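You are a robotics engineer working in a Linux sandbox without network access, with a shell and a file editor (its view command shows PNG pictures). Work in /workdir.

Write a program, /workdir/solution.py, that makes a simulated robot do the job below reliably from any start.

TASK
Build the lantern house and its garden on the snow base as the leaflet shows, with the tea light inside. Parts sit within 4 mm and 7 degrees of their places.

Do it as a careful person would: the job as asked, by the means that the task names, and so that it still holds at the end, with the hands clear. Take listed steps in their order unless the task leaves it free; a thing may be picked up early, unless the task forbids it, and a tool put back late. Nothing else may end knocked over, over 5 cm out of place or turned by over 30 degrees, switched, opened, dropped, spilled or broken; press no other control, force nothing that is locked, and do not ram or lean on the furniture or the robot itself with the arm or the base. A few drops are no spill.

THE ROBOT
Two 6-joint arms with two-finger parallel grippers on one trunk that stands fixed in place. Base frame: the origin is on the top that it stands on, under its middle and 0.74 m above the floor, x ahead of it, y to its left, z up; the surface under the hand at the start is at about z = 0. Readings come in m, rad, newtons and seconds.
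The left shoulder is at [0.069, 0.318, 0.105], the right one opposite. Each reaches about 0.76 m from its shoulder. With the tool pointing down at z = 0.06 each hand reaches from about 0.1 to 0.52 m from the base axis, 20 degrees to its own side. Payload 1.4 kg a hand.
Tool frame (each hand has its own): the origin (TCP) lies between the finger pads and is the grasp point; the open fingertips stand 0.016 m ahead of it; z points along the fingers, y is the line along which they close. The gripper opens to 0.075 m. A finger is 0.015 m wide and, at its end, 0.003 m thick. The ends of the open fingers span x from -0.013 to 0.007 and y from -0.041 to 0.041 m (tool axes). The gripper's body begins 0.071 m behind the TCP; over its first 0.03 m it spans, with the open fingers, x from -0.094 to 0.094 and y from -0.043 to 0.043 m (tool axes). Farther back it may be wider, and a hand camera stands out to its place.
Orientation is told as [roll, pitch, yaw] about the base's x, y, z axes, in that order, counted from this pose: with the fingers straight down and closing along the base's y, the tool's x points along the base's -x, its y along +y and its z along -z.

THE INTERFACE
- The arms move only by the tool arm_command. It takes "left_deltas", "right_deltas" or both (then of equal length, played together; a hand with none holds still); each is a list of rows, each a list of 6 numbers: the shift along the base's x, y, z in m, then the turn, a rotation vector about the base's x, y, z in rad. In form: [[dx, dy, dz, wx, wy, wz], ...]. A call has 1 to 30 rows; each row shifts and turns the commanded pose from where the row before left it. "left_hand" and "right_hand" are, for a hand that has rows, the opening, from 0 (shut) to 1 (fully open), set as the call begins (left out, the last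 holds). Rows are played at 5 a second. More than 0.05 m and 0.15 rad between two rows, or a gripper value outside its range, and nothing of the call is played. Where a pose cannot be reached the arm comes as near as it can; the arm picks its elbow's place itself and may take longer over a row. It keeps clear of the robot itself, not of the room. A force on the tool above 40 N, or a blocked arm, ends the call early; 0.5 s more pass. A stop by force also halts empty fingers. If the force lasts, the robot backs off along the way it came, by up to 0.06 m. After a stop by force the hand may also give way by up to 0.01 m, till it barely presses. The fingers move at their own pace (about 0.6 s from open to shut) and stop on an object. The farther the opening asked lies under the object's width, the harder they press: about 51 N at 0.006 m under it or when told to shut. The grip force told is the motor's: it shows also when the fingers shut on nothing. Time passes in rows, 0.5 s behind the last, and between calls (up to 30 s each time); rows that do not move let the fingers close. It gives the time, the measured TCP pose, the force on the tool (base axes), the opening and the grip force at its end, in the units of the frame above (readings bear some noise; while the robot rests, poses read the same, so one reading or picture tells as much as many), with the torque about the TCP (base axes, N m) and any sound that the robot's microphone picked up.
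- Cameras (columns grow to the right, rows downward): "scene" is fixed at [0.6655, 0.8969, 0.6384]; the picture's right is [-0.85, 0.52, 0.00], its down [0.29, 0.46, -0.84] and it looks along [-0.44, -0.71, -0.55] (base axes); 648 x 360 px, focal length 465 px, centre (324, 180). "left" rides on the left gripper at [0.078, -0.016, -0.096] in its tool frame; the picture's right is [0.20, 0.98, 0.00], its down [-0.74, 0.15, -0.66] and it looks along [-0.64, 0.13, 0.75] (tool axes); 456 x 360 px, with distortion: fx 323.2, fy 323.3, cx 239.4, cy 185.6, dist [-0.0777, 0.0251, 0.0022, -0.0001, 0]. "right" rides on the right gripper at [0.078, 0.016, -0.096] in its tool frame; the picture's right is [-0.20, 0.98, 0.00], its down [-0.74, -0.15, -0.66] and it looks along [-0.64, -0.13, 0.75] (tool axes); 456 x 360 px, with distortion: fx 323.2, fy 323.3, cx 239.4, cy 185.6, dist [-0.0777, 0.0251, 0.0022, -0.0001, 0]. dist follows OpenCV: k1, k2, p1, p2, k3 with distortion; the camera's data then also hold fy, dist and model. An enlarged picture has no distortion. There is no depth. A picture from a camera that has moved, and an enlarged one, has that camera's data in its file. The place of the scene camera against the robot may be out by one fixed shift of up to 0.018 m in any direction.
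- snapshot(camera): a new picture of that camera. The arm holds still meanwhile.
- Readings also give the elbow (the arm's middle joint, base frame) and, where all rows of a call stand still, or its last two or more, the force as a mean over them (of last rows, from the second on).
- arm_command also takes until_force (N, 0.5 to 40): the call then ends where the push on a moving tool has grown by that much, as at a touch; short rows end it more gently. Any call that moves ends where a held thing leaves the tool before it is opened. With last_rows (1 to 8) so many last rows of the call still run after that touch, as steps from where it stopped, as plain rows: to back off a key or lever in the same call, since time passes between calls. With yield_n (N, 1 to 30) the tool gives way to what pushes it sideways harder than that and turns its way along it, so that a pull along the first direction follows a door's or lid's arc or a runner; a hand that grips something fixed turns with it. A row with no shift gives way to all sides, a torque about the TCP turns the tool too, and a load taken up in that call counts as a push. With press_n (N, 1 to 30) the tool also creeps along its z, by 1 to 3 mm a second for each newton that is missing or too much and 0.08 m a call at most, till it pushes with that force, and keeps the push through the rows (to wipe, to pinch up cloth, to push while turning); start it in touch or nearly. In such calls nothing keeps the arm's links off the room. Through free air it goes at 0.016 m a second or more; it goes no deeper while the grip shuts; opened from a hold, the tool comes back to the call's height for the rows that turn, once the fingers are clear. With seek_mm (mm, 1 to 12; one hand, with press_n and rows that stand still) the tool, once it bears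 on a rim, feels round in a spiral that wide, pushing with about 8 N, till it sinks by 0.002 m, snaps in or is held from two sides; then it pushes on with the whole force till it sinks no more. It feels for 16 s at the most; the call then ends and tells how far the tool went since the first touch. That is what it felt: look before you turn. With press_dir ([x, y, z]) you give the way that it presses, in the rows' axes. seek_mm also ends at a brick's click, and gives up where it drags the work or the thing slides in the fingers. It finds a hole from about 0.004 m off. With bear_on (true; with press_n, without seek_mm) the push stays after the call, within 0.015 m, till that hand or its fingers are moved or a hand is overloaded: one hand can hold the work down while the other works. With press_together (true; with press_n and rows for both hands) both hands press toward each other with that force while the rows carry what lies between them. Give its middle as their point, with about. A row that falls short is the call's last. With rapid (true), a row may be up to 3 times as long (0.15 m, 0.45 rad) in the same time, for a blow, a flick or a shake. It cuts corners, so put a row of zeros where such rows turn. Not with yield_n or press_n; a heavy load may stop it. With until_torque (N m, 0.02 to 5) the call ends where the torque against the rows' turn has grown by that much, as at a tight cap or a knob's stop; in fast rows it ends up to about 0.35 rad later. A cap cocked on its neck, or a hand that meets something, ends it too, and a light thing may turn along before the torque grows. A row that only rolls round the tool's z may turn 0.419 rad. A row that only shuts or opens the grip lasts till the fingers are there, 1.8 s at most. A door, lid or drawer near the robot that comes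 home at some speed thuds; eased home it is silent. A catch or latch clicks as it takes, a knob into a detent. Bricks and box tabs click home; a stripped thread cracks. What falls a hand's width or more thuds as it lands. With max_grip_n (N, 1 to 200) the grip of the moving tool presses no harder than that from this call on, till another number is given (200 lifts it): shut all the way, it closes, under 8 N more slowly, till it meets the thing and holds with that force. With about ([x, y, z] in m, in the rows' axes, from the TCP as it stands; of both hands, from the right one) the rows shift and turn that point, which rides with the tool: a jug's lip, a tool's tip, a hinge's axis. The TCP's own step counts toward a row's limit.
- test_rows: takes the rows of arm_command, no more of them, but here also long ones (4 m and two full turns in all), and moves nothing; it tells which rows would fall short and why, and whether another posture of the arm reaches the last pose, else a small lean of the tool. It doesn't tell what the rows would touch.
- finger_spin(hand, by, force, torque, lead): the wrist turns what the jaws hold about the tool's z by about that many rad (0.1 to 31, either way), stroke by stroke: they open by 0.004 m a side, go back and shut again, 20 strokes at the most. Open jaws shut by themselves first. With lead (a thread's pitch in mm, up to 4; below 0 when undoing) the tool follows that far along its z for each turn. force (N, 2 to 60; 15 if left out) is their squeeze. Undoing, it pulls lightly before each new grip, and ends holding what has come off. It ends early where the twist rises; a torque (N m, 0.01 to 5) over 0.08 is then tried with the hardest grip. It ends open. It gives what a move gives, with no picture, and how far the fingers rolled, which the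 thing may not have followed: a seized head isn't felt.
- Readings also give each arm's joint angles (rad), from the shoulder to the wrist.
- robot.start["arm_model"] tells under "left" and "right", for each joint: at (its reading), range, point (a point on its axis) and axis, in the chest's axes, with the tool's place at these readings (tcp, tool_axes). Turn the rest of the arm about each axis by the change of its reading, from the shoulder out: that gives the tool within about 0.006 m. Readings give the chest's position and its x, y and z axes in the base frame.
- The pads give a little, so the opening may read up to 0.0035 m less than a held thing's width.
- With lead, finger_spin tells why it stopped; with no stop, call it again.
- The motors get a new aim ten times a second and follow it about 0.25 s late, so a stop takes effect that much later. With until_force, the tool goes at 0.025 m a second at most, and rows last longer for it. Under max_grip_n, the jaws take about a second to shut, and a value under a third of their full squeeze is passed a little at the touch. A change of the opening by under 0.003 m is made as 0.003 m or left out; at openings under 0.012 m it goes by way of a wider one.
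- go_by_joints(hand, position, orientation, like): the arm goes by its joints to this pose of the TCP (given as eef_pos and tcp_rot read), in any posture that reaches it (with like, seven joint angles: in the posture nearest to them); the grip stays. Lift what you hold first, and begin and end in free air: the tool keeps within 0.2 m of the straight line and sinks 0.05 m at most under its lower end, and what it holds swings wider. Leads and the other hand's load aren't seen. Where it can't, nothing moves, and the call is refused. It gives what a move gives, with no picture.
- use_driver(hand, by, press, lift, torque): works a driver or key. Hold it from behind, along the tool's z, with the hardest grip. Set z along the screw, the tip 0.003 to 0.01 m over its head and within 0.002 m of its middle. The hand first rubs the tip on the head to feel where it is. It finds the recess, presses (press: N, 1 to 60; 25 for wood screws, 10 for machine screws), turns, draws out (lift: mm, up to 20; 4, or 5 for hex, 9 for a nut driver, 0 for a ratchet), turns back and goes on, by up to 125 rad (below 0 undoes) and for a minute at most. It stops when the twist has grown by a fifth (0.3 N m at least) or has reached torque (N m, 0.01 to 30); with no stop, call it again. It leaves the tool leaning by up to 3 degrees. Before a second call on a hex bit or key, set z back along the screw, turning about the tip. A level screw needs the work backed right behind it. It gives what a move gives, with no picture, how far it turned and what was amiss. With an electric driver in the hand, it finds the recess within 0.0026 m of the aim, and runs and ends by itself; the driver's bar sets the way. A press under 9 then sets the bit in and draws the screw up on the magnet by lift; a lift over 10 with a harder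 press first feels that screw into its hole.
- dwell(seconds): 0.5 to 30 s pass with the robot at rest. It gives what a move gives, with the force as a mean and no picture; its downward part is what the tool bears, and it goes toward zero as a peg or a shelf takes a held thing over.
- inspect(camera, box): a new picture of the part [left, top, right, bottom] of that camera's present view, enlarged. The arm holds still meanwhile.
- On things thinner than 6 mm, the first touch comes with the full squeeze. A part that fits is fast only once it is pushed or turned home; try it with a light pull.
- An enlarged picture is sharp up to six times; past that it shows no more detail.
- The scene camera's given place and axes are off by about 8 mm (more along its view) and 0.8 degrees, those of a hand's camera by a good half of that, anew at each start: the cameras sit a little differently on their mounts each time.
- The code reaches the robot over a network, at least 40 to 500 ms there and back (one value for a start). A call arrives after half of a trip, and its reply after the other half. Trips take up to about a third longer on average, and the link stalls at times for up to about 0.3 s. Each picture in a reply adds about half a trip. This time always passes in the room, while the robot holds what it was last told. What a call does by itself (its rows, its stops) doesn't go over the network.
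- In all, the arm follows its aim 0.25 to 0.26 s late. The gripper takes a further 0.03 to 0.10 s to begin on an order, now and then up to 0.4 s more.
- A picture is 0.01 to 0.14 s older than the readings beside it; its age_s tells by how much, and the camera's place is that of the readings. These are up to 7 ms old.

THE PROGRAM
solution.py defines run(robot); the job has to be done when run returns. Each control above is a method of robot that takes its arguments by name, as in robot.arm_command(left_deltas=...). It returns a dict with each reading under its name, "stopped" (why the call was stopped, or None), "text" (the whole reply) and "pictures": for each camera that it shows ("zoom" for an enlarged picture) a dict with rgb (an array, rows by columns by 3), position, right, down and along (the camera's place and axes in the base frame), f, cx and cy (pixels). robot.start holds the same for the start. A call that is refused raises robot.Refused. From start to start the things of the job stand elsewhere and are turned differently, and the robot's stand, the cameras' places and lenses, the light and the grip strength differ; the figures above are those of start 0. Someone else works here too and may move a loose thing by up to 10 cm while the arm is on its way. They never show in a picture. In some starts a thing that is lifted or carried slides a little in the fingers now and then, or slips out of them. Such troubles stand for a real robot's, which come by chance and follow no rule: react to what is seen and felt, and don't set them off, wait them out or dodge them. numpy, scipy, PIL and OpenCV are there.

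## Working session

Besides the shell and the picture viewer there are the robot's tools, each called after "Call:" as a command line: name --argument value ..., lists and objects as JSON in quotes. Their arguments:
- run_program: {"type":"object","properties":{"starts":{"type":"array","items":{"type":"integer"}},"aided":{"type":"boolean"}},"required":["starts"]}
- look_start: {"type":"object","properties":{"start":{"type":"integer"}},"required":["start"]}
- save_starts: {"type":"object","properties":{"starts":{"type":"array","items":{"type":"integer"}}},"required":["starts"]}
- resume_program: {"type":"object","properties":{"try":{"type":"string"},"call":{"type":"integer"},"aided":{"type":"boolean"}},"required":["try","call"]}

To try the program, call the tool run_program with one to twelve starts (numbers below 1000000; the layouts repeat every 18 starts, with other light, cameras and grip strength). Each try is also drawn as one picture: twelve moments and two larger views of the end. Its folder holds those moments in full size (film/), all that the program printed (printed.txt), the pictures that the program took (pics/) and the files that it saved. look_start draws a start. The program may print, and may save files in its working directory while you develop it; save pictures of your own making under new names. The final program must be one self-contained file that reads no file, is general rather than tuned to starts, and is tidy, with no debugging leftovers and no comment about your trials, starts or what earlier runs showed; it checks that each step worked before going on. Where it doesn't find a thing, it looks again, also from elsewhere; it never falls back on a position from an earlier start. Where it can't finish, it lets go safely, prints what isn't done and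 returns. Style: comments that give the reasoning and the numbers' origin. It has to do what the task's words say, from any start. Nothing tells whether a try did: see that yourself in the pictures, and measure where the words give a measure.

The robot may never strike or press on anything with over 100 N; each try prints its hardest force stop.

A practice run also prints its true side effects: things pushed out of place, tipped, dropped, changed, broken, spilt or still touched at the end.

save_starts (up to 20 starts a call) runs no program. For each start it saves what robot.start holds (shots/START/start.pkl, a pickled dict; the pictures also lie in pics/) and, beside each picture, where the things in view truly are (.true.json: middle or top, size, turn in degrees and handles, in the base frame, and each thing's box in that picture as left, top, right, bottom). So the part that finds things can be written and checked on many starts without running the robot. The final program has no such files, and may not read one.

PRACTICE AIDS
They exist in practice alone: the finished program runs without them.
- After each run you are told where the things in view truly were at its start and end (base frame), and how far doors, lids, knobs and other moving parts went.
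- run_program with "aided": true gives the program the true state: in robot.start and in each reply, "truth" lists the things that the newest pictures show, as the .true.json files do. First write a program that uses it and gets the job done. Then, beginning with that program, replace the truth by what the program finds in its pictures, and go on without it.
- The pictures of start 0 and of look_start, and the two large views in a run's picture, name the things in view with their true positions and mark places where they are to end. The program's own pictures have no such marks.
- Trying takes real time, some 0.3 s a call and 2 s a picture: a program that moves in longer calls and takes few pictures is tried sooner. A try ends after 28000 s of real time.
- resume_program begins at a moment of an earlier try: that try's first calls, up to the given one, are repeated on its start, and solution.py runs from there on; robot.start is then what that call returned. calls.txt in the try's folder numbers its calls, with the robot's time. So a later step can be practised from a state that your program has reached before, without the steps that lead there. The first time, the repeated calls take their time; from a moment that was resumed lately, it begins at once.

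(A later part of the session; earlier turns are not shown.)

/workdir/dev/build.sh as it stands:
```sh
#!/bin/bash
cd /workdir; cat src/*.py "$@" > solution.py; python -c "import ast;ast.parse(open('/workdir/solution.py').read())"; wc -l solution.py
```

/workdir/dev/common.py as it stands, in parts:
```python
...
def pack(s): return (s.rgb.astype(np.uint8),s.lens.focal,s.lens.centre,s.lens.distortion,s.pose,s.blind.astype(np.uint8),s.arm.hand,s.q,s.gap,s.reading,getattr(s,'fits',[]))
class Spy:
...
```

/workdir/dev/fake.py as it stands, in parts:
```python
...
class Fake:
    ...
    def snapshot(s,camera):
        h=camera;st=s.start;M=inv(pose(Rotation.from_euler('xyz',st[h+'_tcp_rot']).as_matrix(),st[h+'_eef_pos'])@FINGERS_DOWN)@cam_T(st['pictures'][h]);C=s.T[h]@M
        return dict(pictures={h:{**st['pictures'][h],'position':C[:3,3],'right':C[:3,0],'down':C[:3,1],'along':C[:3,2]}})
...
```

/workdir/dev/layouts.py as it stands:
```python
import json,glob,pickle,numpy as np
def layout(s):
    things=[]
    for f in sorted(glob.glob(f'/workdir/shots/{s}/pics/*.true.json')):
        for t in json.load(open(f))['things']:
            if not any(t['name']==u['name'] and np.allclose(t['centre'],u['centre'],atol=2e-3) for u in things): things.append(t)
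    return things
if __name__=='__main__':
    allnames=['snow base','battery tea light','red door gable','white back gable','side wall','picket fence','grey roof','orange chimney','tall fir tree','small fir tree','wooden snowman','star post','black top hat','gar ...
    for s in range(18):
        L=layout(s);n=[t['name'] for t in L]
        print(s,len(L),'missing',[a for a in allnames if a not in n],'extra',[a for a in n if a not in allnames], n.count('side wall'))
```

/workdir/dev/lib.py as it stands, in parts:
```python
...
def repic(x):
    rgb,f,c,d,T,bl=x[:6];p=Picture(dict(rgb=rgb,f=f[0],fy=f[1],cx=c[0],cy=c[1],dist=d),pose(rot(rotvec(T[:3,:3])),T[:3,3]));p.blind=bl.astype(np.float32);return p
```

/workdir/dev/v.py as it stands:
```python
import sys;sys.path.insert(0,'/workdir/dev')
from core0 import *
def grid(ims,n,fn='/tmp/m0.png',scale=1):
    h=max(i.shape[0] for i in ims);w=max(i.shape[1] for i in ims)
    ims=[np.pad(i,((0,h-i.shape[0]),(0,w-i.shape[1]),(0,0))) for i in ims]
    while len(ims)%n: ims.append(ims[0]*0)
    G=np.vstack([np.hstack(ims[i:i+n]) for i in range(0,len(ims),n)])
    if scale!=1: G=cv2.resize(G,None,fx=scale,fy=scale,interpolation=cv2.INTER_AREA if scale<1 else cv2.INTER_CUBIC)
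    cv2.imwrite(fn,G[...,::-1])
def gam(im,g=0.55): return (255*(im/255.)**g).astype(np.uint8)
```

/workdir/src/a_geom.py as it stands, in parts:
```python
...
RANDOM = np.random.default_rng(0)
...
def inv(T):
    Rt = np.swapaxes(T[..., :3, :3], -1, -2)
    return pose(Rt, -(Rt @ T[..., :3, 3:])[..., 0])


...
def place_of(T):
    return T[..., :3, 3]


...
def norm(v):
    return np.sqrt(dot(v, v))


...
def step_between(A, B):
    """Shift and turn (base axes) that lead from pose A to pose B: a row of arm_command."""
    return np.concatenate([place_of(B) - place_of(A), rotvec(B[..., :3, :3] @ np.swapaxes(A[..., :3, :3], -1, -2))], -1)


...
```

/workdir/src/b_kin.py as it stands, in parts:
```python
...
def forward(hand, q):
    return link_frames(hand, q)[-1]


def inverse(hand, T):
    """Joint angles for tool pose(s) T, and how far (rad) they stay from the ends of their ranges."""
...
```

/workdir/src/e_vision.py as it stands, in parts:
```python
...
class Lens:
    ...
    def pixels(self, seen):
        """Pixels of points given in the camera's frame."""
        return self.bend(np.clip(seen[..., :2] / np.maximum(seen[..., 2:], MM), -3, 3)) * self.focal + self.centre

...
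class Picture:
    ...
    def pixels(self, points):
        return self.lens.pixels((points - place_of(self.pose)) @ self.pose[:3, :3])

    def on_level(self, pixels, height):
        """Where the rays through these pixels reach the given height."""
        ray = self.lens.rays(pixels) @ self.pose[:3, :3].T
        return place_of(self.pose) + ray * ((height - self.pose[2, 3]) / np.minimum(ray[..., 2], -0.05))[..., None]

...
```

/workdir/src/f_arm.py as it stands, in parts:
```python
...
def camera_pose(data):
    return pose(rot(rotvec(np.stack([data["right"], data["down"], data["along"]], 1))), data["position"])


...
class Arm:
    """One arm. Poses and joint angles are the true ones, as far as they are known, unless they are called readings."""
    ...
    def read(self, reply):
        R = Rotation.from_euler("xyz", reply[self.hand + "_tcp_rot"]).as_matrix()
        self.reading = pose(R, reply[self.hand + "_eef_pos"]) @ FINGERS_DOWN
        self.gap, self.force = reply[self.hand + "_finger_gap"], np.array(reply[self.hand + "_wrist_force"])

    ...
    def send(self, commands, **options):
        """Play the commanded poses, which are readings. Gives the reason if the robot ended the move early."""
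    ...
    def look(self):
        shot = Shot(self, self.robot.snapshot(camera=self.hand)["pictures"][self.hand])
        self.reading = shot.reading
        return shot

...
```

```bash
cd /workdir && cat > dev/e8.py <<'E'
def run(robot):
    robot=Spy(robot);h='right';arm=Arm(robot,h);arm.errors=0*arm.errors
    f=lambda x:' '.join(f'{v*1e3:5.1f}' for v in x)
    g=lambda x:' '.join(f'{v*1e3:3.0f}' for v in x)
    def qr(): return inverse(h,arm.reading)[0]
    def qj(): return np.array(robot.last[h+'_joint angles'])[[0,1,3,4,5,6]]
    def go(qs,tag):
        arm.send(list(forward(h,np.array(qs))))
        print(f'{tag:8s} c',g(qs[-1]-q0),'| j',g(qj()-q0),'| lag',g(qs[-1]-qj()),'| r-j',f(qr()-qj()))
    def dw(s):
        arm.read(robot.dwell(seconds=s));print(f'dwell{s:3.1f}  ',' '*23,'| j',g(qj()-q0),'|    ',' '*23,'| r-j',f(qr()-qj()))
    one=np.ones(6)*1e-3
    q0=np.array(robot.start[h+'_joint angles'])[[0,1,3,4,5,6]]
    dw(1)
    for k in range(4): go([q0]*(1+k),'zero')
    for k in range(1,13): go([q0+2*k*one],'up')
    for k in range(4): go([q0+24*one]*(1+k),'zero')
    dw(1)
    for k in range(11,-3,-1): go([q0+2*k*one],'down')
    for k in range(3):
        print('cam',f(inverse(h,camera_pose(robot.snapshot(camera=h)['pictures'][h])@inv(arm.nominal_mount))[0]-q0))
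        dw(0.5)
    for rep in range(6):
        q=q0+RANDOM.normal(0,0.01,6)
        go([q+one*a*s for a in (16,12,9,6,4,2) for s in (1,-1)]+[q],'degauss1')
    for rep in range(6):
        q=q0+RANDOM.normal(0,0.01,6)
        go([q-one*a for a in (25,25,20,15,10,5,0,0)],'ramp')
    print(robot.start['pictures'][h]['position'],robot.start['pictures'][h]['right'])
E
dev/build.sh dev/common.py dev/e8.py
```

```text
1656 solution.py
```

Call:
run_program --starts '[0]'

```text
start 0: the program ran to its end; ended at 68 s after 54 calls; force stops 0; side effects: none; picture: runs/016_start0/film.png
truly, at the start (base frame, m): snow base middle [0.28, 0.32, 0.01], turned 131.0 degrees; battery tea light middle [0.142, 0.146, 0.019], turned 175.0 degrees; red door gable middle [0.491, 0.376, 0.066], turned -129.0 degrees; white back gable middle [0.533, 0.341, 0.066], turned -129.0 degrees; side wall middle [0.406, 0.445, 0.043], turned -129.0 degrees; side wall middle [0.448, 0.411, 0.043], turned -129.0 degrees; picket fence middle [0.363, 0.48, 0.029], turned -129.0 degrees; grey roof middle [0.467, 0.18, 0.04], turned -132.0 degrees; orange chimney middle [0.033, 0.16, 0.021], turned -120.0 degrees; tall fir tree middle [0.245, -0.149, 0.055], turned 54.0 degrees; small fir tree middle [0.059, 0.104, 0.038], turned 54.0 degrees; wooden snowman middle [0.299, 0.042, 0.038], turned 123.0 degrees; star post middle [0.196, -0.056, 0.063], turned -133.0 degrees; black top hat middle [0.259, 0.14, 0.009], turned -68.0 degrees; garden block middle [0.22, -0.03, 0.008], turned -133.0 degrees; lantern house leaflet middle [0.556, -0.004, 0.133], turned -135.0 degrees
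truly, at the end (base frame, m): snow base middle [0.28, 0.32, 0.01], turned 131.0 degrees; battery tea light middle [0.142, 0.146, 0.019], turned 175.0 degrees; red door gable middle [0.491, 0.376, 0.066], turned -129.0 degrees; white back gable middle [0.533, 0.341, 0.066], turned -129.0 degrees; side wall middle [0.406, 0.445, 0.043], turned -129.0 degrees; side wall middle [0.448, 0.411, 0.043], turned -129.0 degrees; picket fence middle [0.363, 0.48, 0.029], turned -129.0 degrees; grey roof middle [0.467, 0.18, 0.04], turned -132.0 degrees; orange chimney middle [0.033, 0.16, 0.021], turned -120.0 degrees; tall fir tree middle [0.245, -0.149, 0.055], turned 54.0 degrees; small fir tree middle [0.059, 0.104, 0.038], turned 54.0 degrees; wooden snowman middle [0.299, 0.042, 0.038], turned 123.0 degrees; star post middle [0.196, -0.056, 0.063], turned -133.0 degrees; black top hat middle [0.259, 0.14, 0.009], turned -68.0 degrees; garden block middle [0.22, -0.03, 0.008], turned -133.0 degrees; lantern house leaflet middle [0.556, -0.004, 0.133], turned -135.0 degrees
.3   1.0  -1.2   0.5  -0.5   1.2
down     c  -2  -2  -2  -2  -2  -2 | j   4   4  -2   7   7   7 | lag  -6  -6   0  -9  -9  -9 | r-j  -0.6  -0.5   0.4  -1.1   0.4  -0.6
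down     c  -4  -4  -4  -4  -4  -4 | j  -1  -5   0   0  -1  -3 | lag  -3   1  -4  -4  -3  -1 | r-j  -0.7   1.1  -2.2   2.1  -0.3   1.3
cam  -4.0  -5.2  -0.2  -1.1  -2.8  -5.3
dwell0.5                           | j  -3  -3  -2   0  -1  -5 |                             | r-j  -0.0  -0.5  -0.3   1.3  -2.2  -0.0
cam  -3.3  -4.5  -0.6  -0.2  -1.5  -4.8
dwell0.5                           | j  -3  -3  -2   0  -1  -5 |                             | r-j  -0.0  -0.5  -0.3   1.3  -2.2  -0.0
cam  -3.3  -4.5  -0.6  -0.3  -1.5  -4.8
dwell0.5                           | j  -3  -3  -2   0  -1  -5 |                             | r-j  -0.0  -0.5  -0.3   1.3  -2.2  -0.0
degauss1 c   1  -1   6   1  -5   4 | j   2   0   2   5  -7   0 | lag  -1  -1   4  -4   2   4 | r-j   0.3   0.0  -0.2   0.2   0.4   0.3
degauss1 c  13   9  -7 -13  -6   0 | j  11  11 -11 -12  -7   0 | lag   2  -2   4  -1   1   0 | r-j   1.0   0.0   0.4  -0.8   0.2   1.0
degauss1 c -23  -2 -12  -7  -5  -3 | j -24  -3 -11  -5  -7  -3 | lag   1   1  -1  -2   2  -0 | r-j   0.9  -0.7  -1.0   0.3   0.8  -1.0
degauss1 c   4  10  -1  14  -7   4 | j   4   9   2  12  -8   2 | lag   0   1  -3   2   1   2 | r-j  -1.2   0.1  -1.2   1.0  -0.8  -1.4
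degauss1 c   9   1  -7  -9  -5   2 | j   9  -2  -5  -9  -7   4 | lag   0   3  -2  -0   2  -2 | r-j  -0.3   0.4  -1.3   0.6   1.0  -0.3
degauss1 c -10  -2  -2   5   2   4 | j  -8  -3  -2   5   2   2 | lag  -2   1   0   0   0   2 | r-j  -0.3  -0.5  -0.1   0.2   0.0  -0.3
ramp     c  -7  -1   8  15 -13  15 | j  -8  -3   5   7 -21   9 | lag   1   2   3   8   8   6 | r-j  -0.9   0.5   0.6   0.9  -0.9  -1.0
ramp     c  13   8   3  -3  15  20 | j  11   5  -2  -5   7  16 | lag   2   3   5   2   8   4 | r-j  -0.1   0.7  -0.6  -0.3   0.3  -0.2
ramp     c  18  13   4 -12  -0   7 | j  14  11  -2 -11  -3   5 | lag   4   2   6  -1   3   2 | r-j   1.1  -2.1  -0.1   0.8   0.4   1.0
ramp     c -13   4   4   7 -12  -7 | j -17  -2  10   5 -17 -10 | lag   4   6  -6   2   5   3 | r-j  -0.1   1.5  -0.6   0.4   0.2  -0.1
ramp     c  -4 -12  17  -5   3  -3 | j  -5 -16  16 -12  -3  -7 | lag   1   4   1   7   6   4 | r-j   0.0   0.7  -0.1   0.8  -0.0   0.0
ramp     c  16  13   6 -22   1   7 | j  14  14   3 -25  -3   0 | lag   2  -1   3   3   4   7 | r-j   1.0   0.7  -0.1   2.6  -1.3   0.9
[ 0.2214 -0.2267  0.2254] [ 0.2028  0.9793 -0.003 ]
```

```bash
cd /workdir && head -44 runs/016_start0/printed.txt
```

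```text
dwell1.0                           | j   0   0   0   0   0   0 |                             | r-j   0.4  -0.2  -0.1  -0.5   0.1   0.3
zero     c   0   0   0   0   0   0 | j   0   0   0   0   0   0 | lag   0   0   0   0   0   0 | r-j   0.4  -0.6   0.3  -0.5   0.1   0.4
zero     c   0   0   0   0   0   0 | j   0   0   0   0   0   0 | lag   0   0   0   0   0   0 | r-j   0.4  -0.6   0.3  -0.5   0.1   0.4
zero     c   0   0   0   0   0   0 | j   0   0   0   0   0   0 | lag   0   0   0   0   0   0 | r-j   0.4  -0.6   0.3  -0.5   0.1   0.4
zero     c   0   0   0   0   0   0 | j   0   0   0   0   0   0 | lag   0   0   0   0   0   0 | r-j   0.4  -0.6   0.3  -0.5   0.1   0.4
up       c   2   2   2   2   2   2 | j  -1   0   5   0   0   0 | lag   3   2  -3   2   2   2 | r-j  -1.6  -0.7   0.6   0.3  -1.1   0.4
up       c   4   4   4   4   4   4 | j   2  -2   7   2   2   4 | lag   2   6  -3   2   2   0 | r-j   0.6   1.6  -1.5  -0.2   0.5  -0.5
up       c   6   6   6   6   6   6 | j   2   2   5   5   2   4 | lag   4   4   1   1   4   2 | r-j   0.9   1.0  -0.3   1.2   0.1  -0.2
up       c   8   8   8   8   8   8 | j   7   2  10   5   6   7 | lag   1   6  -2   3   2   1 | r-j   0.2   1.0  -0.8   1.8   1.0   2.1
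up       c  10  10  10  10  10  10 | j   6   5  10   5   4   7 | lag   4   5   0   5   6   3 | r-j  -0.2   0.8  -0.0   0.8   0.5  -0.3
up       c  12  12  12  12  12  12 | j   6  11  10  14   7  11 | lag   6   1   2  -2   5   1 | r-j  -0.4   0.4  -1.3   1.2  -0.4  -0.7
up       c  14  14  14  14  14  14 | j   7  11  10  10   7  11 | lag   7   3   4   4   7   3 | r-j   2.2  -0.9  -0.4   1.6   0.3   0.9
up       c  16  16  16  16  16  16 | j  11  18  12  16   9  14 | lag   5  -2   4   0   7   2 | r-j   0.3  -2.5   0.0  -1.7  -1.0   1.0
up       c  18  18  18  18  18  18 | j  16  18  14  16  14  18 | lag   2   0   4   2   4   0 | r-j  -0.6  -0.1  -1.9   1.3  -0.2   0.0
up       c  20  20  20  20  20  20 | j  16  18  14  16  16  19 | lag   4   2   6   4   4   1 | r-j   1.0  -0.7  -1.3  -0.2   0.2  -1.4
up       c  22  22  22  22  22  22 | j  20  21  19  17  16  21 | lag   2   1   3   5   6   1 | r-j   0.1  -0.3   1.6   0.0   1.3  -0.4
up       c  24  24  24  24  24  24 | j  25  21  24  23  26  26 | lag  -1   3   0   1  -2  -2 | r-j   1.3   1.1   0.1   0.7   0.4   1.6
zero     c  24  24  24  24  24  24 | j  25  21  24  21  23  25 | lag  -1   3   0   3   1  -1 | r-j  -0.6   0.0   0.6   0.4   0.2   0.7
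zero     c  24  24  24  24  24  24 | j  25  21  24  21  23  25 | lag  -1   3   0   3   1  -1 | r-j  -0.6   0.0   0.6   0.4   0.2   0.7
zero     c  24  24  24  24  24  24 | j  25  21  24  21  23  25 | lag  -1   3   0   3   1  -1 | r-j  -0.6   0.0   0.6   0.4   0.2   0.7
zero     c  24  24  24  24  24  24 | j  25  21  24  21  23  25 | lag  -1   3   0   3   1  -1 | r-j  -0.3   0.1   0.5   0.4   0.1   1.0
dwell1.0                           | j  25  21  24  21  23  25 |                             | r-j  -0.3   0.1   0.5   0.4   0.1   1.0
down     c  22  22  22  22  22  22 | j  23  21  24  23  23  25 | lag  -1   1  -2  -1  -1  -3 | r-j   1.4  -0.4   0.2  -0.9   0.1   0.8
down     c  20  20  20  20  20  20 | j  20  21  23  23  20  21 | lag   0  -1  -3  -3   0  -1 | r-j   0.2   0.3  -0.3  -0.7   0.7  -0.4
down     c  18  18  18  18  18  18 | j  20  21  19  21  21  21 | lag  -2  -3  -1  -3  -3  -3 | r-j   0.9  -0.8   0.8   0.4   0.7   0.3
down     c  16  16  16  16  16  16 | j  16  16  17  16  18  18 | lag   0   0  -1   0  -2  -2 | r-j   1.1   0.9  -0.9   1.1  -0.7  -0.3
down     c  14  14  14  14  14  14 | j  18  16  17  17  18  19 | lag  -4  -2  -3  -3  -4  -5 | r-j   0.3   0.9  -1.3   0.9   1.2  -0.1
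down     c  12  12  12  12  12  12 | j  14  12  17  14  14  16 | lag  -2   0  -5  -2  -2  -4 | r-j   0.3   1.2  -1.7   1.8   0.7  -2.1
down     c  10  10  10  10  10  10 | j  16  12  12  12  14  12 | lag  -6  -2  -2  -2  -4  -2 | r-j   1.3   0.2  -0.6   0.7   1.4   1.1
down     c   8   8   8   8   8   8 | j   9  11  10  12  11   9 | lag  -1  -3  -2  -4  -3  -1 | r-j   0.6  -1.1   2.2  -0.7   1.1   0.4
down     c   6   6   6   6   6   6 | j   9   9  10   9  11   9 | lag  -3  -3  -4  -3  -5  -3 | r-j   0.9  -1.4   3.2  -1.6   0.2  -0.4
down     c   4   4   4   4   4   4 | j   9   7   9   9  11   9 | lag  -5  -3  -5  -5  -7  -5 | r-j   0.3   0.3  -0.1  -0.2  -0.1   0.1
down     c   2   2   2   2   2   2 | j   9   5   7   9   9   9 | lag  -7  -3  -5  -7  -7  -7 | r-j   0.2   0.7  -0.5  -0.6   0.7   0.1
down     c   0   0   0   0   0   0 | j   4   5   2  10   9   5 | lag  -4  -5  -2 -10  -9  -5 | r-j   0.3   1.0  -1.2   0.5  -0.5   1.2
down     c  -2  -2  -2  -2  -2  -2 | j   4   4  -2   7   7   7 | lag  -6  -6   0  -9  -9  -9 | r-j  -0.6  -0.5   0.4  -1.1   0.4  -0.6
down     c  -4  -4  -4  -4  -4  -4 | j  -1  -5   0   0  -1  -3 | lag  -3   1  -4  -4  -3  -1 | r-j  -0.7   1.1  -2.2   2.1  -0.3   1.3
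cam  -4.0  -5.2  -0.2  -1.1  -2.8  -5.3
dwell0.5                           | j  -3  -3  -2   0  -1  -5 |                             | r-j  -0.0  -0.5  -0.3   1.3  -2.2  -0.0
cam  -3.3  -4.5  -0.6  -0.2  -1.5  -4.8
dwell0.5                           | j  -3  -3  -2   0  -1  -5 |                             | r-j  -0.0  -0.5  -0.3   1.3  -2.2  -0.0
cam  -3.3  -4.5  -0.6  -0.3  -1.5  -4.8
dwell0.5                           | j  -3  -3  -2   0  -1  -5 |                             | r-j  -0.0  -0.5  -0.3   1.3  -2.2  -0.0
degauss1 c   1  -1   6   1  -5   4 | j   2   0   2   5  -7   0 | lag  -1  -1   4  -4   2   4 | r-j   0.3   0.0  -0.2   0.2   0.4   0.3
degauss1 c  13   9  -7 -13  -6   0 | j  11  11 -11 -12  -7   0 | lag   2  -2   4  -1   1   0 | r-j   1.0   0.0   0.4  -0.8   0.2   1.0
```

```bash
cd /workdir/dev && python - <<'E'
from lib import *
import re
q0=np.array([0.195,0.075,1.742,1.344,1.567,0.197])
rows=[]
for l in open('/workdir/runs/015_start0/printed.txt'):
    if '| lag' in l:
        c=np.array(re.findall(r'-?\d+\.\d',l.split(' c ')[1].split('|')[0]),float)*1e-3
        r=np.array(re.findall(r'-?\d+\.\d',l.split('| r')[1].split('|')[0]),float)*1e-3
        rows.append((l[:8].strip(),step_between(forward('right',q0+c),forward('right',q0+r))*1e3))
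for tag in ('up','down','degauss1','degauss2','ramp'):
    D=np.array([d for t,d in rows if t==tag]);D=D[3:] if tag in('up','down') else D
    print(tag,'mean',D.mean(0).round(2),'sd',D.std(0).round(2))
print(np.array([d for t,d in rows if t in('up','down')]).round(1))
E
```

```text
up mean [ 0.72 -0.26  0.48  5.4  -4.48 -0.01] sd [0.56 0.41 0.37 2.22 4.45 0.4 ]
down mean [-1.54 -0.15 -1.65 -6.77 11.52 -0.57] sd [0.66 0.32 0.54 1.92 2.17 2.35]
degauss1 mean [ 0.29  0.1   0.19  1.34 -1.36  0.56] sd [0.33 0.18 0.38 0.62 1.03 1.79]
degauss2 mean [ 0.09 -0.18 -0.02  0.88 -1.37  0.42] sd [0.72 0.58 0.49 2.64 0.84 1.18]
ramp mean [ 0.94 -0.33  1.16  7.69 -9.04  0.33] sd [0.77 0.47 0.57 2.73 2.9  0.97]
[[  0.6   0.1   0.2   3.2  -3.5   1.9]
 [  0.6  -0.4   0.7   3.4  -6.1   1.9]
 [  0.8  -0.1   1.2   6.6  -5.5   1.8]
 [  0.4  -0.7   0.6   3.9  -2.   -0. ]
 [  1.1  -0.3   0.8   7.1  -7.3  -0. ]
 [  0.2  -0.9   0.1   5.4   0.3  -1. ]
 [  0.6  -0.6   0.1   6.7  -3.1  -0. ]
 [  0.5   0.3  -0.    7.1  -4.6  -0.1]
 [  1.2  -0.1   0.7   2.4  -8.9   0.4]
 [  1.5  -0.4   1.    8.8 -12.3  -0. ]
 [  1.3   0.    0.8   5.3  -5.5   0.3]
 [ -0.3   0.4   0.1   1.7   3.1   0.5]
 [ -0.4  -0.5  -0.6   1.4   7.3  -2.6]
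 [ -0.6   0.   -1.6  -2.    6.7  -1.3]
 [ -0.1  -0.2  -1.   -5.4   9.1  -2.1]
 [ -0.2   0.3  -1.2  -1.9   9.5   0.5]
 [ -0.8  -0.1  -1.8  -7.2  12.9   0.8]
 [ -1.   -0.3  -2.1  -6.5  11.4   0.6]
 [ -0.7   0.1  -2.7  -6.8  10.7   0.5]
 [ -1.6  -0.7  -2.2  -6.   13.1  -0.5]
 [ -2.1  -0.5  -2.4  -7.3  13.6  -1.6]
 [ -1.6   0.1  -1.9  -9.5  15.1  -0.6]
 [ -1.9  -0.2  -1.4  -8.8  13.5  -2.7]
 [ -1.4  -0.4  -1.6  -9.   11.1  -2.7]
 [ -1.4   0.6  -1.4  -6.1   9.4  -2.9]
 [ -2.2  -0.4  -1.   -6.3   8.1  -3.9]
 [ -1.9  -0.2  -0.6  -9.4   9.5  -2.9]
 [ -1.3   0.2  -1.2  -5.5   8.1   5.9]
 [ -2.   -0.1  -1.7  -6.6  12.7   1. ]
 [ -2.9  -0.5  -1.6  -4.6  14.1  -0. ]]
```

```bash
cd /workdir && cat > dev/e8.py <<'E'
def run(robot):
    robot=Spy(robot);h='right';arm=Arm(robot,h);arm.errors=0*arm.errors
    q0=inverse(h,arm.reading)[0];one=np.ones(6)*1e-3;out=[]
    for k in list(range(0,14))+list(range(12,2,-1)):
        arm.send([forward(h,q0+2*k*one)]*3)
        r=arm.reading;s=arm.look();out.append((arm.command,r,pack(s)))
    pickle.dump(out,open('out.pkl','wb'))
E
dev/build.sh dev/common.py dev/e8.py
```

```text
1634 solution.py
```

Call:
run_program --starts '[0]' --aided true

```text
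start 0: the program ran to its end; ended at 31 s after 48 calls; force stops 0; side effects: none; picture: runs/017_start0/film.png
truly, at the start (base frame, m): snow base middle [0.28, 0.32, 0.01], turned 131.0 degrees; battery tea light middle [0.142, 0.146, 0.019], turned 175.0 degrees; red door gable middle [0.491, 0.376, 0.066], turned -129.0 degrees; white back gable middle [0.533, 0.341, 0.066], turned -129.0 degrees; side wall middle [0.406, 0.445, 0.043], turned -129.0 degrees; side wall middle [0.448, 0.411, 0.043], turned -129.0 degrees; picket fence middle [0.363, 0.48, 0.029], turned -129.0 degrees; grey roof middle [0.467, 0.18, 0.04], turned -132.0 degrees; orange chimney middle [0.033, 0.16, 0.021], turned -120.0 degrees; tall fir tree middle [0.245, -0.149, 0.055], turned 54.0 degrees; small fir tree middle [0.059, 0.104, 0.038], turned 54.0 degrees; wooden snowman middle [0.299, 0.042, 0.038], turned 123.0 degrees; star post middle [0.196, -0.056, 0.063], turned -133.0 degrees; black top hat middle [0.259, 0.14, 0.009], turned -68.0 degrees; garden block middle [0.22, -0.03, 0.008], turned -133.0 degrees; lantern house leaflet middle [0.556, -0.004, 0.133], turned -135.0 degrees
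truly, at the end (base frame, m): snow base middle [0.28, 0.32, 0.01], turned 131.0 degrees; battery tea light middle [0.142, 0.146, 0.019], turned 175.0 degrees; red door gable middle [0.491, 0.376, 0.066], turned -129.0 degrees; white back gable middle [0.533, 0.341, 0.066], turned -129.0 degrees; side wall middle [0.406, 0.445, 0.043], turned -129.0 degrees; side wall middle [0.448, 0.411, 0.043], turned -129.0 degrees; picket fence middle [0.363, 0.48, 0.029], turned -129.0 degrees; grey roof middle [0.467, 0.18, 0.04], turned -132.0 degrees; orange chimney middle [0.033, 0.16, 0.021], turned -120.0 degrees; tall fir tree middle [0.245, -0.149, 0.055], turned 54.0 degrees; small fir tree middle [0.059, 0.104, 0.038], turned 54.0 degrees; wooden snowman middle [0.299, 0.042, 0.038], turned 123.0 degrees; star post middle [0.196, -0.056, 0.063], turned -133.0 degrees; black top hat middle [0.259, 0.14, 0.009], turned -68.0 degrees; garden block middle [0.22, -0.03, 0.008], turned -133.0 degrees; lantern house leaflet middle [0.556, -0.004, 0.133], turned -135.0 degrees
```

```bash
cd /workdir/dev && python - <<'E'
from lib import *
out=pickle.load(open('/workdir/runs/017_start0/out.pkl','rb'))
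pics=[repic(x[2]) for x in out]
g=[cv2.cvtColor(x[2][0],cv2.COLOR_RGB2GRAY) for x in out]
p0=pics[7]
m=(cv2.dilate(p0.blind,np.ones((31,31)))==0).astype(np.uint8)
pts=cv2.goodFeaturesToTrack(g[7],400,0.003,8,mask=m)
W=p0.on_level(pts[:,0].astype(float),0)
print(len(pts))
for k,(p,x) in enumerate(zip(pics,out)):
    n,st,e=cv2.calcOpticalFlowPyrLK(g[7],g[k],pts,None,winSize=(31,31),maxLevel=3)
    d=n[:,0]-p.pixels(W)
    pc=copy.copy(p);pc.pose=x[0]@inv(x[2][9])@p.pose
    dc=n[:,0]-pc.pixels(W)
    print(k,'seen-read',np.median(d,0).round(2),'seen-commanded',np.median(dc,0).round(2),'flow',np.median(n[:,0]-pts[:,0],0).round(2),'| cam-reading',(step_between(x[1],x[2][9])*1e3).round(1))
E
```

```text
400
0 seen-read [0.48 0.42] seen-commanded [0.72 0.29] flow [ -4.09 -12.54] | cam-reading [-0.  -0.  -0.   0.   0.1 -0.5]
1 seen-read [4.87 3.1 ] seen-commanded [4.87 2.06] flow [ 0.52 -8.4 ] | cam-reading [ 0.4 -0.4  0.  -0.3  0.1 -1.2]
2 seen-read [5.85 4.54] seen-commanded [5.69 2.07] flow [ 1.99 -6.58] | cam-reading [ 0.3 -0.1  0.2  0.2 -0.8 -0. ]
3 seen-read [11.55 10.66] seen-commanded [11.41  7.87] flow [8.45 1.97] | cam-reading [ 0.  -0.1  0.3  0.1 -0.5 -0.6]
4 seen-read [-4.19 -2.62] seen-commanded [-3.85 -3.41] flow [-5.36 -6.9 ] | cam-reading [ 0.2 -0.3 -0.1 -0.7 -0.7 -0.3]
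5 seen-read [-6.52 -4.31] seen-commanded [-6.66 -6.31] flow [-7.12 -7.38] | cam-reading [ 0.1 -0.5 -0.2  0.5 -0.8 -0.1]
6 seen-read [-0.8 -0.9] seen-commanded [-1.83 -2.95] flow [-1.05 -1.62] | cam-reading [-0.2 -0.5  0.1 -0.1 -1.1 -1.8]
7 seen-read [ 0. -0.] seen-commanded [-1.68 -3.52] flow [0. 0.] | cam-reading [-0.2 -0.4  0.1  0.   0.1 -2. ]
8 seen-read [-0.47 -0.25] seen-commanded [-2.03 -3.22] flow [0.46 2.77] | cam-reading [ 0.  -0.4 -0.3 -0.5 -0.6 -1.1]
9 seen-read [-5.43 -3.78] seen-commanded [-7.   -6.76] flow [-3.97  0.64] | cam-reading [-0.2 -0.5  0.1 -0.8 -0.1 -0.7]
10 seen-read [ 0.02 -0.03] seen-commanded [-1.24 -4.65] flow [2.86 6.37] | cam-reading [-0.1 -0.1  0.1 -0.8 -0.9 -1.2]
11 seen-read [-4.17 -4.2 ] seen-commanded [-5.95 -7.72] flow [-0.86  4.94] | cam-reading [ 0.  -0.3  0.1  0.7 -0.8 -1.6]
12 seen-read [-9.29 -7.77] seen-commanded [-10.21  -8.87] flow [-3.59  5.35] | cam-reading [ 0.1 -0.2 -0.  -0.4 -0.9 -1.4]
13 seen-read [-7.53 -5.47] seen-commanded [-8.78 -9.26] flow [-2.08  7.27] | cam-reading [ 0.3 -0.3  0.3  0.9 -0.7 -0.5]
14 seen-read [4.45 2.95] seen-commanded [4.09 1.18] flow [ 9.92 16.28] | cam-reading [ 0.1 -0.3  0.4 -1.2  0.9 -0.1]
15 seen-read [-0.39  0.15] seen-commanded [0.7  1.48] flow [ 5.67 14.53] | cam-reading [ 0.2 -0.3  0.3  1.2 -1.  -2.3]
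16 seen-read [-0.18  0.93] seen-commanded [1.68 2.76] flow [ 5.7 13.5] | cam-reading [ 0.  -0.1  0.3  0.2 -0.1 -1.8]
17 seen-read [-5.07 -2.34] seen-commanded [-2.61  0.53] flow [0.55 8.22] | cam-reading [ 0.  -0.6  0.1  0.6 -0.9 -2.1]
18 seen-read [-3.34 -1.02] seen-commanded [-1.49  1.05] flow [0.74 6.67] | cam-reading [ 0.4 -0.2  0.3 -0.3 -0.4 -2.3]
19 seen-read [-12.83 -10.2 ] seen-commanded [-10.62  -7.88] flow [-9.47 -5.44] | cam-reading [-0.1 -0.5  0.1 -1.5 -1.2 -0.8]
20 seen-read [2.46 3.  ] seen-commanded [4.14 3.53] flow [4.71 5.23] | cam-reading [ 0.1 -0.5 -0.1  0.6 -0.6 -1.1]
21 seen-read [-2.85 -1.04] seen-commanded [0.3  1.66] flow [-0.32  0.21] | cam-reading [ 0.2 -0.3  0.   0.7  0.2  0.6]
22 seen-read [0.91 1.67] seen-commanded [2.64 4.28] flow [1.27 0.64] | cam-reading [-0.   0.1  0.3  0.2 -1.1 -0.9]
23 seen-read [-1.46  0.23] seen-commanded [0.67 3.12] flow [-1.56 -2.72] | cam-reading [ 0.  -0.3 -0.1 -0.4 -1.  -0.7]
```

```bash
cd /workdir/dev && python - <<'E'
from lib import *
out=pickle.load(open('/workdir/runs/017_start0/out.pkl','rb'))
grid([out[k][2][0] for k in (0,7,13)],3)
E
```

```text
(no output)
```

View /tmp/m0.png

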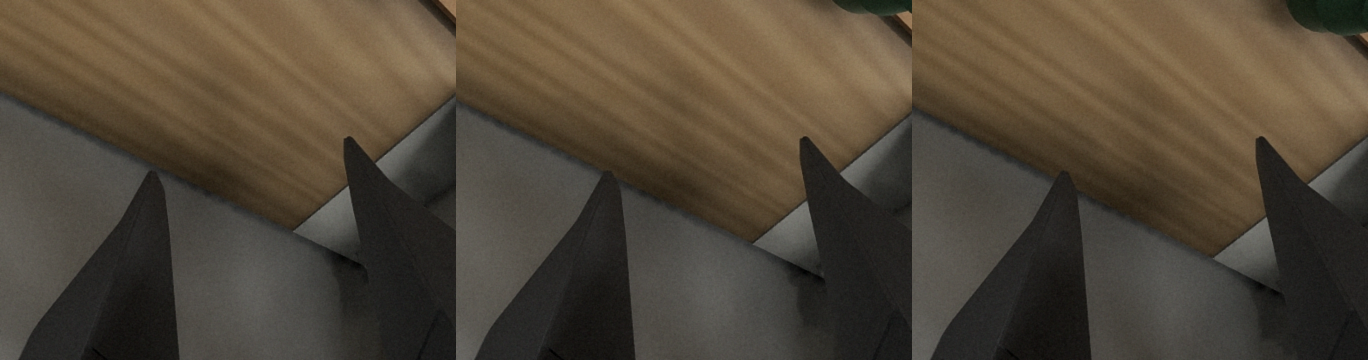

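```bash
cd /workdir/dev && python - <<'E'
from lib import *
out=pickle.load(open('/workdir/runs/017_start0/out.pkl','rb'))
pics=[repic(x[2]) for x in out]
g=[cv2.GaussianBlur(x[2][0].astype(np.float32),(0,0),0.8) for x in out]
g=[np.log((a[...,0]+8)/(a[...,2]+8)).astype(np.float32) for a in g]
c=np.array([297,241.]);tp=g[7][241-30:241+10,297-35:297+25]
P=[]
for k in range(len(out)):
    r=cv2.matchTemplate(g[k],tp,cv2.TM_CCOEFF_NORMED);r=cv2.resize(r,None,fx=16,fy=16,interpolation=cv2.INTER_CUBIC)
    y,x=np.unravel_index(r.argmax(),r.shape);P.append([(x+.5)/16-.5+35,(y+.5)/16-.5+30])
P=np.array(P);W=pics[7].on_level(P[7:8],0)
for k,(p,x) in enumerate(zip(pics,out)):
    pc=copy.copy(p);pc.pose=x[0]@inv(x[2][9])@p.pose
    pr=copy.copy(p);pr.pose=x[1]@inv(x[2][9])@p.pose
    print(k,'seen-cam',(P[k]-p.pixels(W)[0]).round(2),'seen-reading',(P[k]-pr.pixels(W)[0]).round(2),'seen-commanded',(P[k]-pc.pixels(W)[0]).round(2),'seen',P[k].round(2))
print(norm(W-place_of(pics[7].pose)))
E
```

```text
0 seen-cam [ 0.08 -0.1 ] seen-reading [ 0.21 -0.08] seen-commanded [ 0.29 -0.16] seen [293.22 228.47]
1 seen-cam [-0.52  0.01] seen-reading [ 0.09 -0.35] seen-commanded [-0.28 -1.18] seen [293.34 229.78]
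2 seen-cam [0.06 0.15] seen-reading [ 0.07 -0.38] seen-commanded [ 0.03 -2.39] seen [294.34 230.91]
3 seen-cam [-0.41 -0.13] seen-reading [-0.32 -0.48] seen-commanded [-0.35 -2.98] seen [294.66 232.66]
4 seen-cam [-0.52 -0.32] seen-reading [-0.11 -0.56] seen-commanded [ 0.03 -1.63] seen [295.72 236.34]
5 seen-cam [-0.16  0.05] seen-reading [ 0.24 -0.08] seen-commanded [ 0.22 -2.15] seen [296.59 238.16]
6 seen-cam [-0.09 -0.03] seen-reading [ 0.65 -0.33] seen-commanded [-0.33 -2.3 ] seen [296.72 240.34]
7 seen-cam [0. 0.] seen-reading [ 0.71 -0.04] seen-commanded [-0.69 -3.95] seen [297.03 241.03]
8 seen-cam [-0.24 -0.12] seen-reading [ 0.41 -0.12] seen-commanded [-0.8  -3.16] seen [297.59 244.16]
9 seen-cam [ 0.02 -0.17] seen-reading [ 0.71 -0.18] seen-commanded [-0.72 -3.88] seen [298.34 245.78]
10 seen-cam [0.25 0.01] seen-reading [ 0.62 -0.25] seen-commanded [-0.26 -4.59] seen [299.47 247.41]
11 seen-cam [ 0.21 -0.18] seen-reading [ 0.7  -0.53] seen-commanded [-0.55 -3.88] seen [299.84 250.47]
12 seen-cam [0.09 0.09] seen-reading [ 0.56 -0.2 ] seen-commanded [-0.39 -1.28] seen [300.66 255.41]
13 seen-cam [0.37 0.25] seen-reading [ 0.6  -0.39] seen-commanded [-0.17 -3.5 ] seen [301.53 255.53]
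14 seen-cam [0.53 0.55] seen-reading [0.95 0.36] seen-commanded [ 0.42 -1.09] seen [301.47 255.59]
15 seen-cam [0.08 0.1 ] seen-reading [ 0.55 -0.55] seen-commanded [1.14 1.37] seen [301.53 255.72]
16 seen-cam [-0.15  0.56] seen-reading [0.18 0.19] seen-commanded [1.55 2.47] seen [301.28 254.47]
17 seen-cam [-0.73  0.62] seen-reading [0.1  0.24] seen-commanded [1.59 3.75] seen [300.66 253.41]
18 seen-cam [-0.55  1.03] seen-reading [0.02 0.4 ] seen-commanded [1.45 3.21] seen [299.84 250.53]
19 seen-cam [-0.88  0.9 ] seen-reading [-0.04  0.56] seen-commanded [1.06 3.61] seen [298.78 248.59]
20 seen-cam [-0.81  0.8 ] seen-reading [-0.23  0.56] seen-commanded [0.61 1.39] seen [297.66 244.03]
21 seen-cam [-0.64  0.65] seen-reading [-0.56  0.54] seen-commanded [1.97 3.35] seen [298.34 243.66]
22 seen-cam [-0.79  0.82] seen-reading [-0.81  0.36] seen-commanded [0.91 3.37] seen [296.59 241.34]
23 seen-cam [-1.03  0.63] seen-reading [-0.55  0.45] seen-commanded [0.59 3.83] seen [295.59 239.47]
[0.3389]
```

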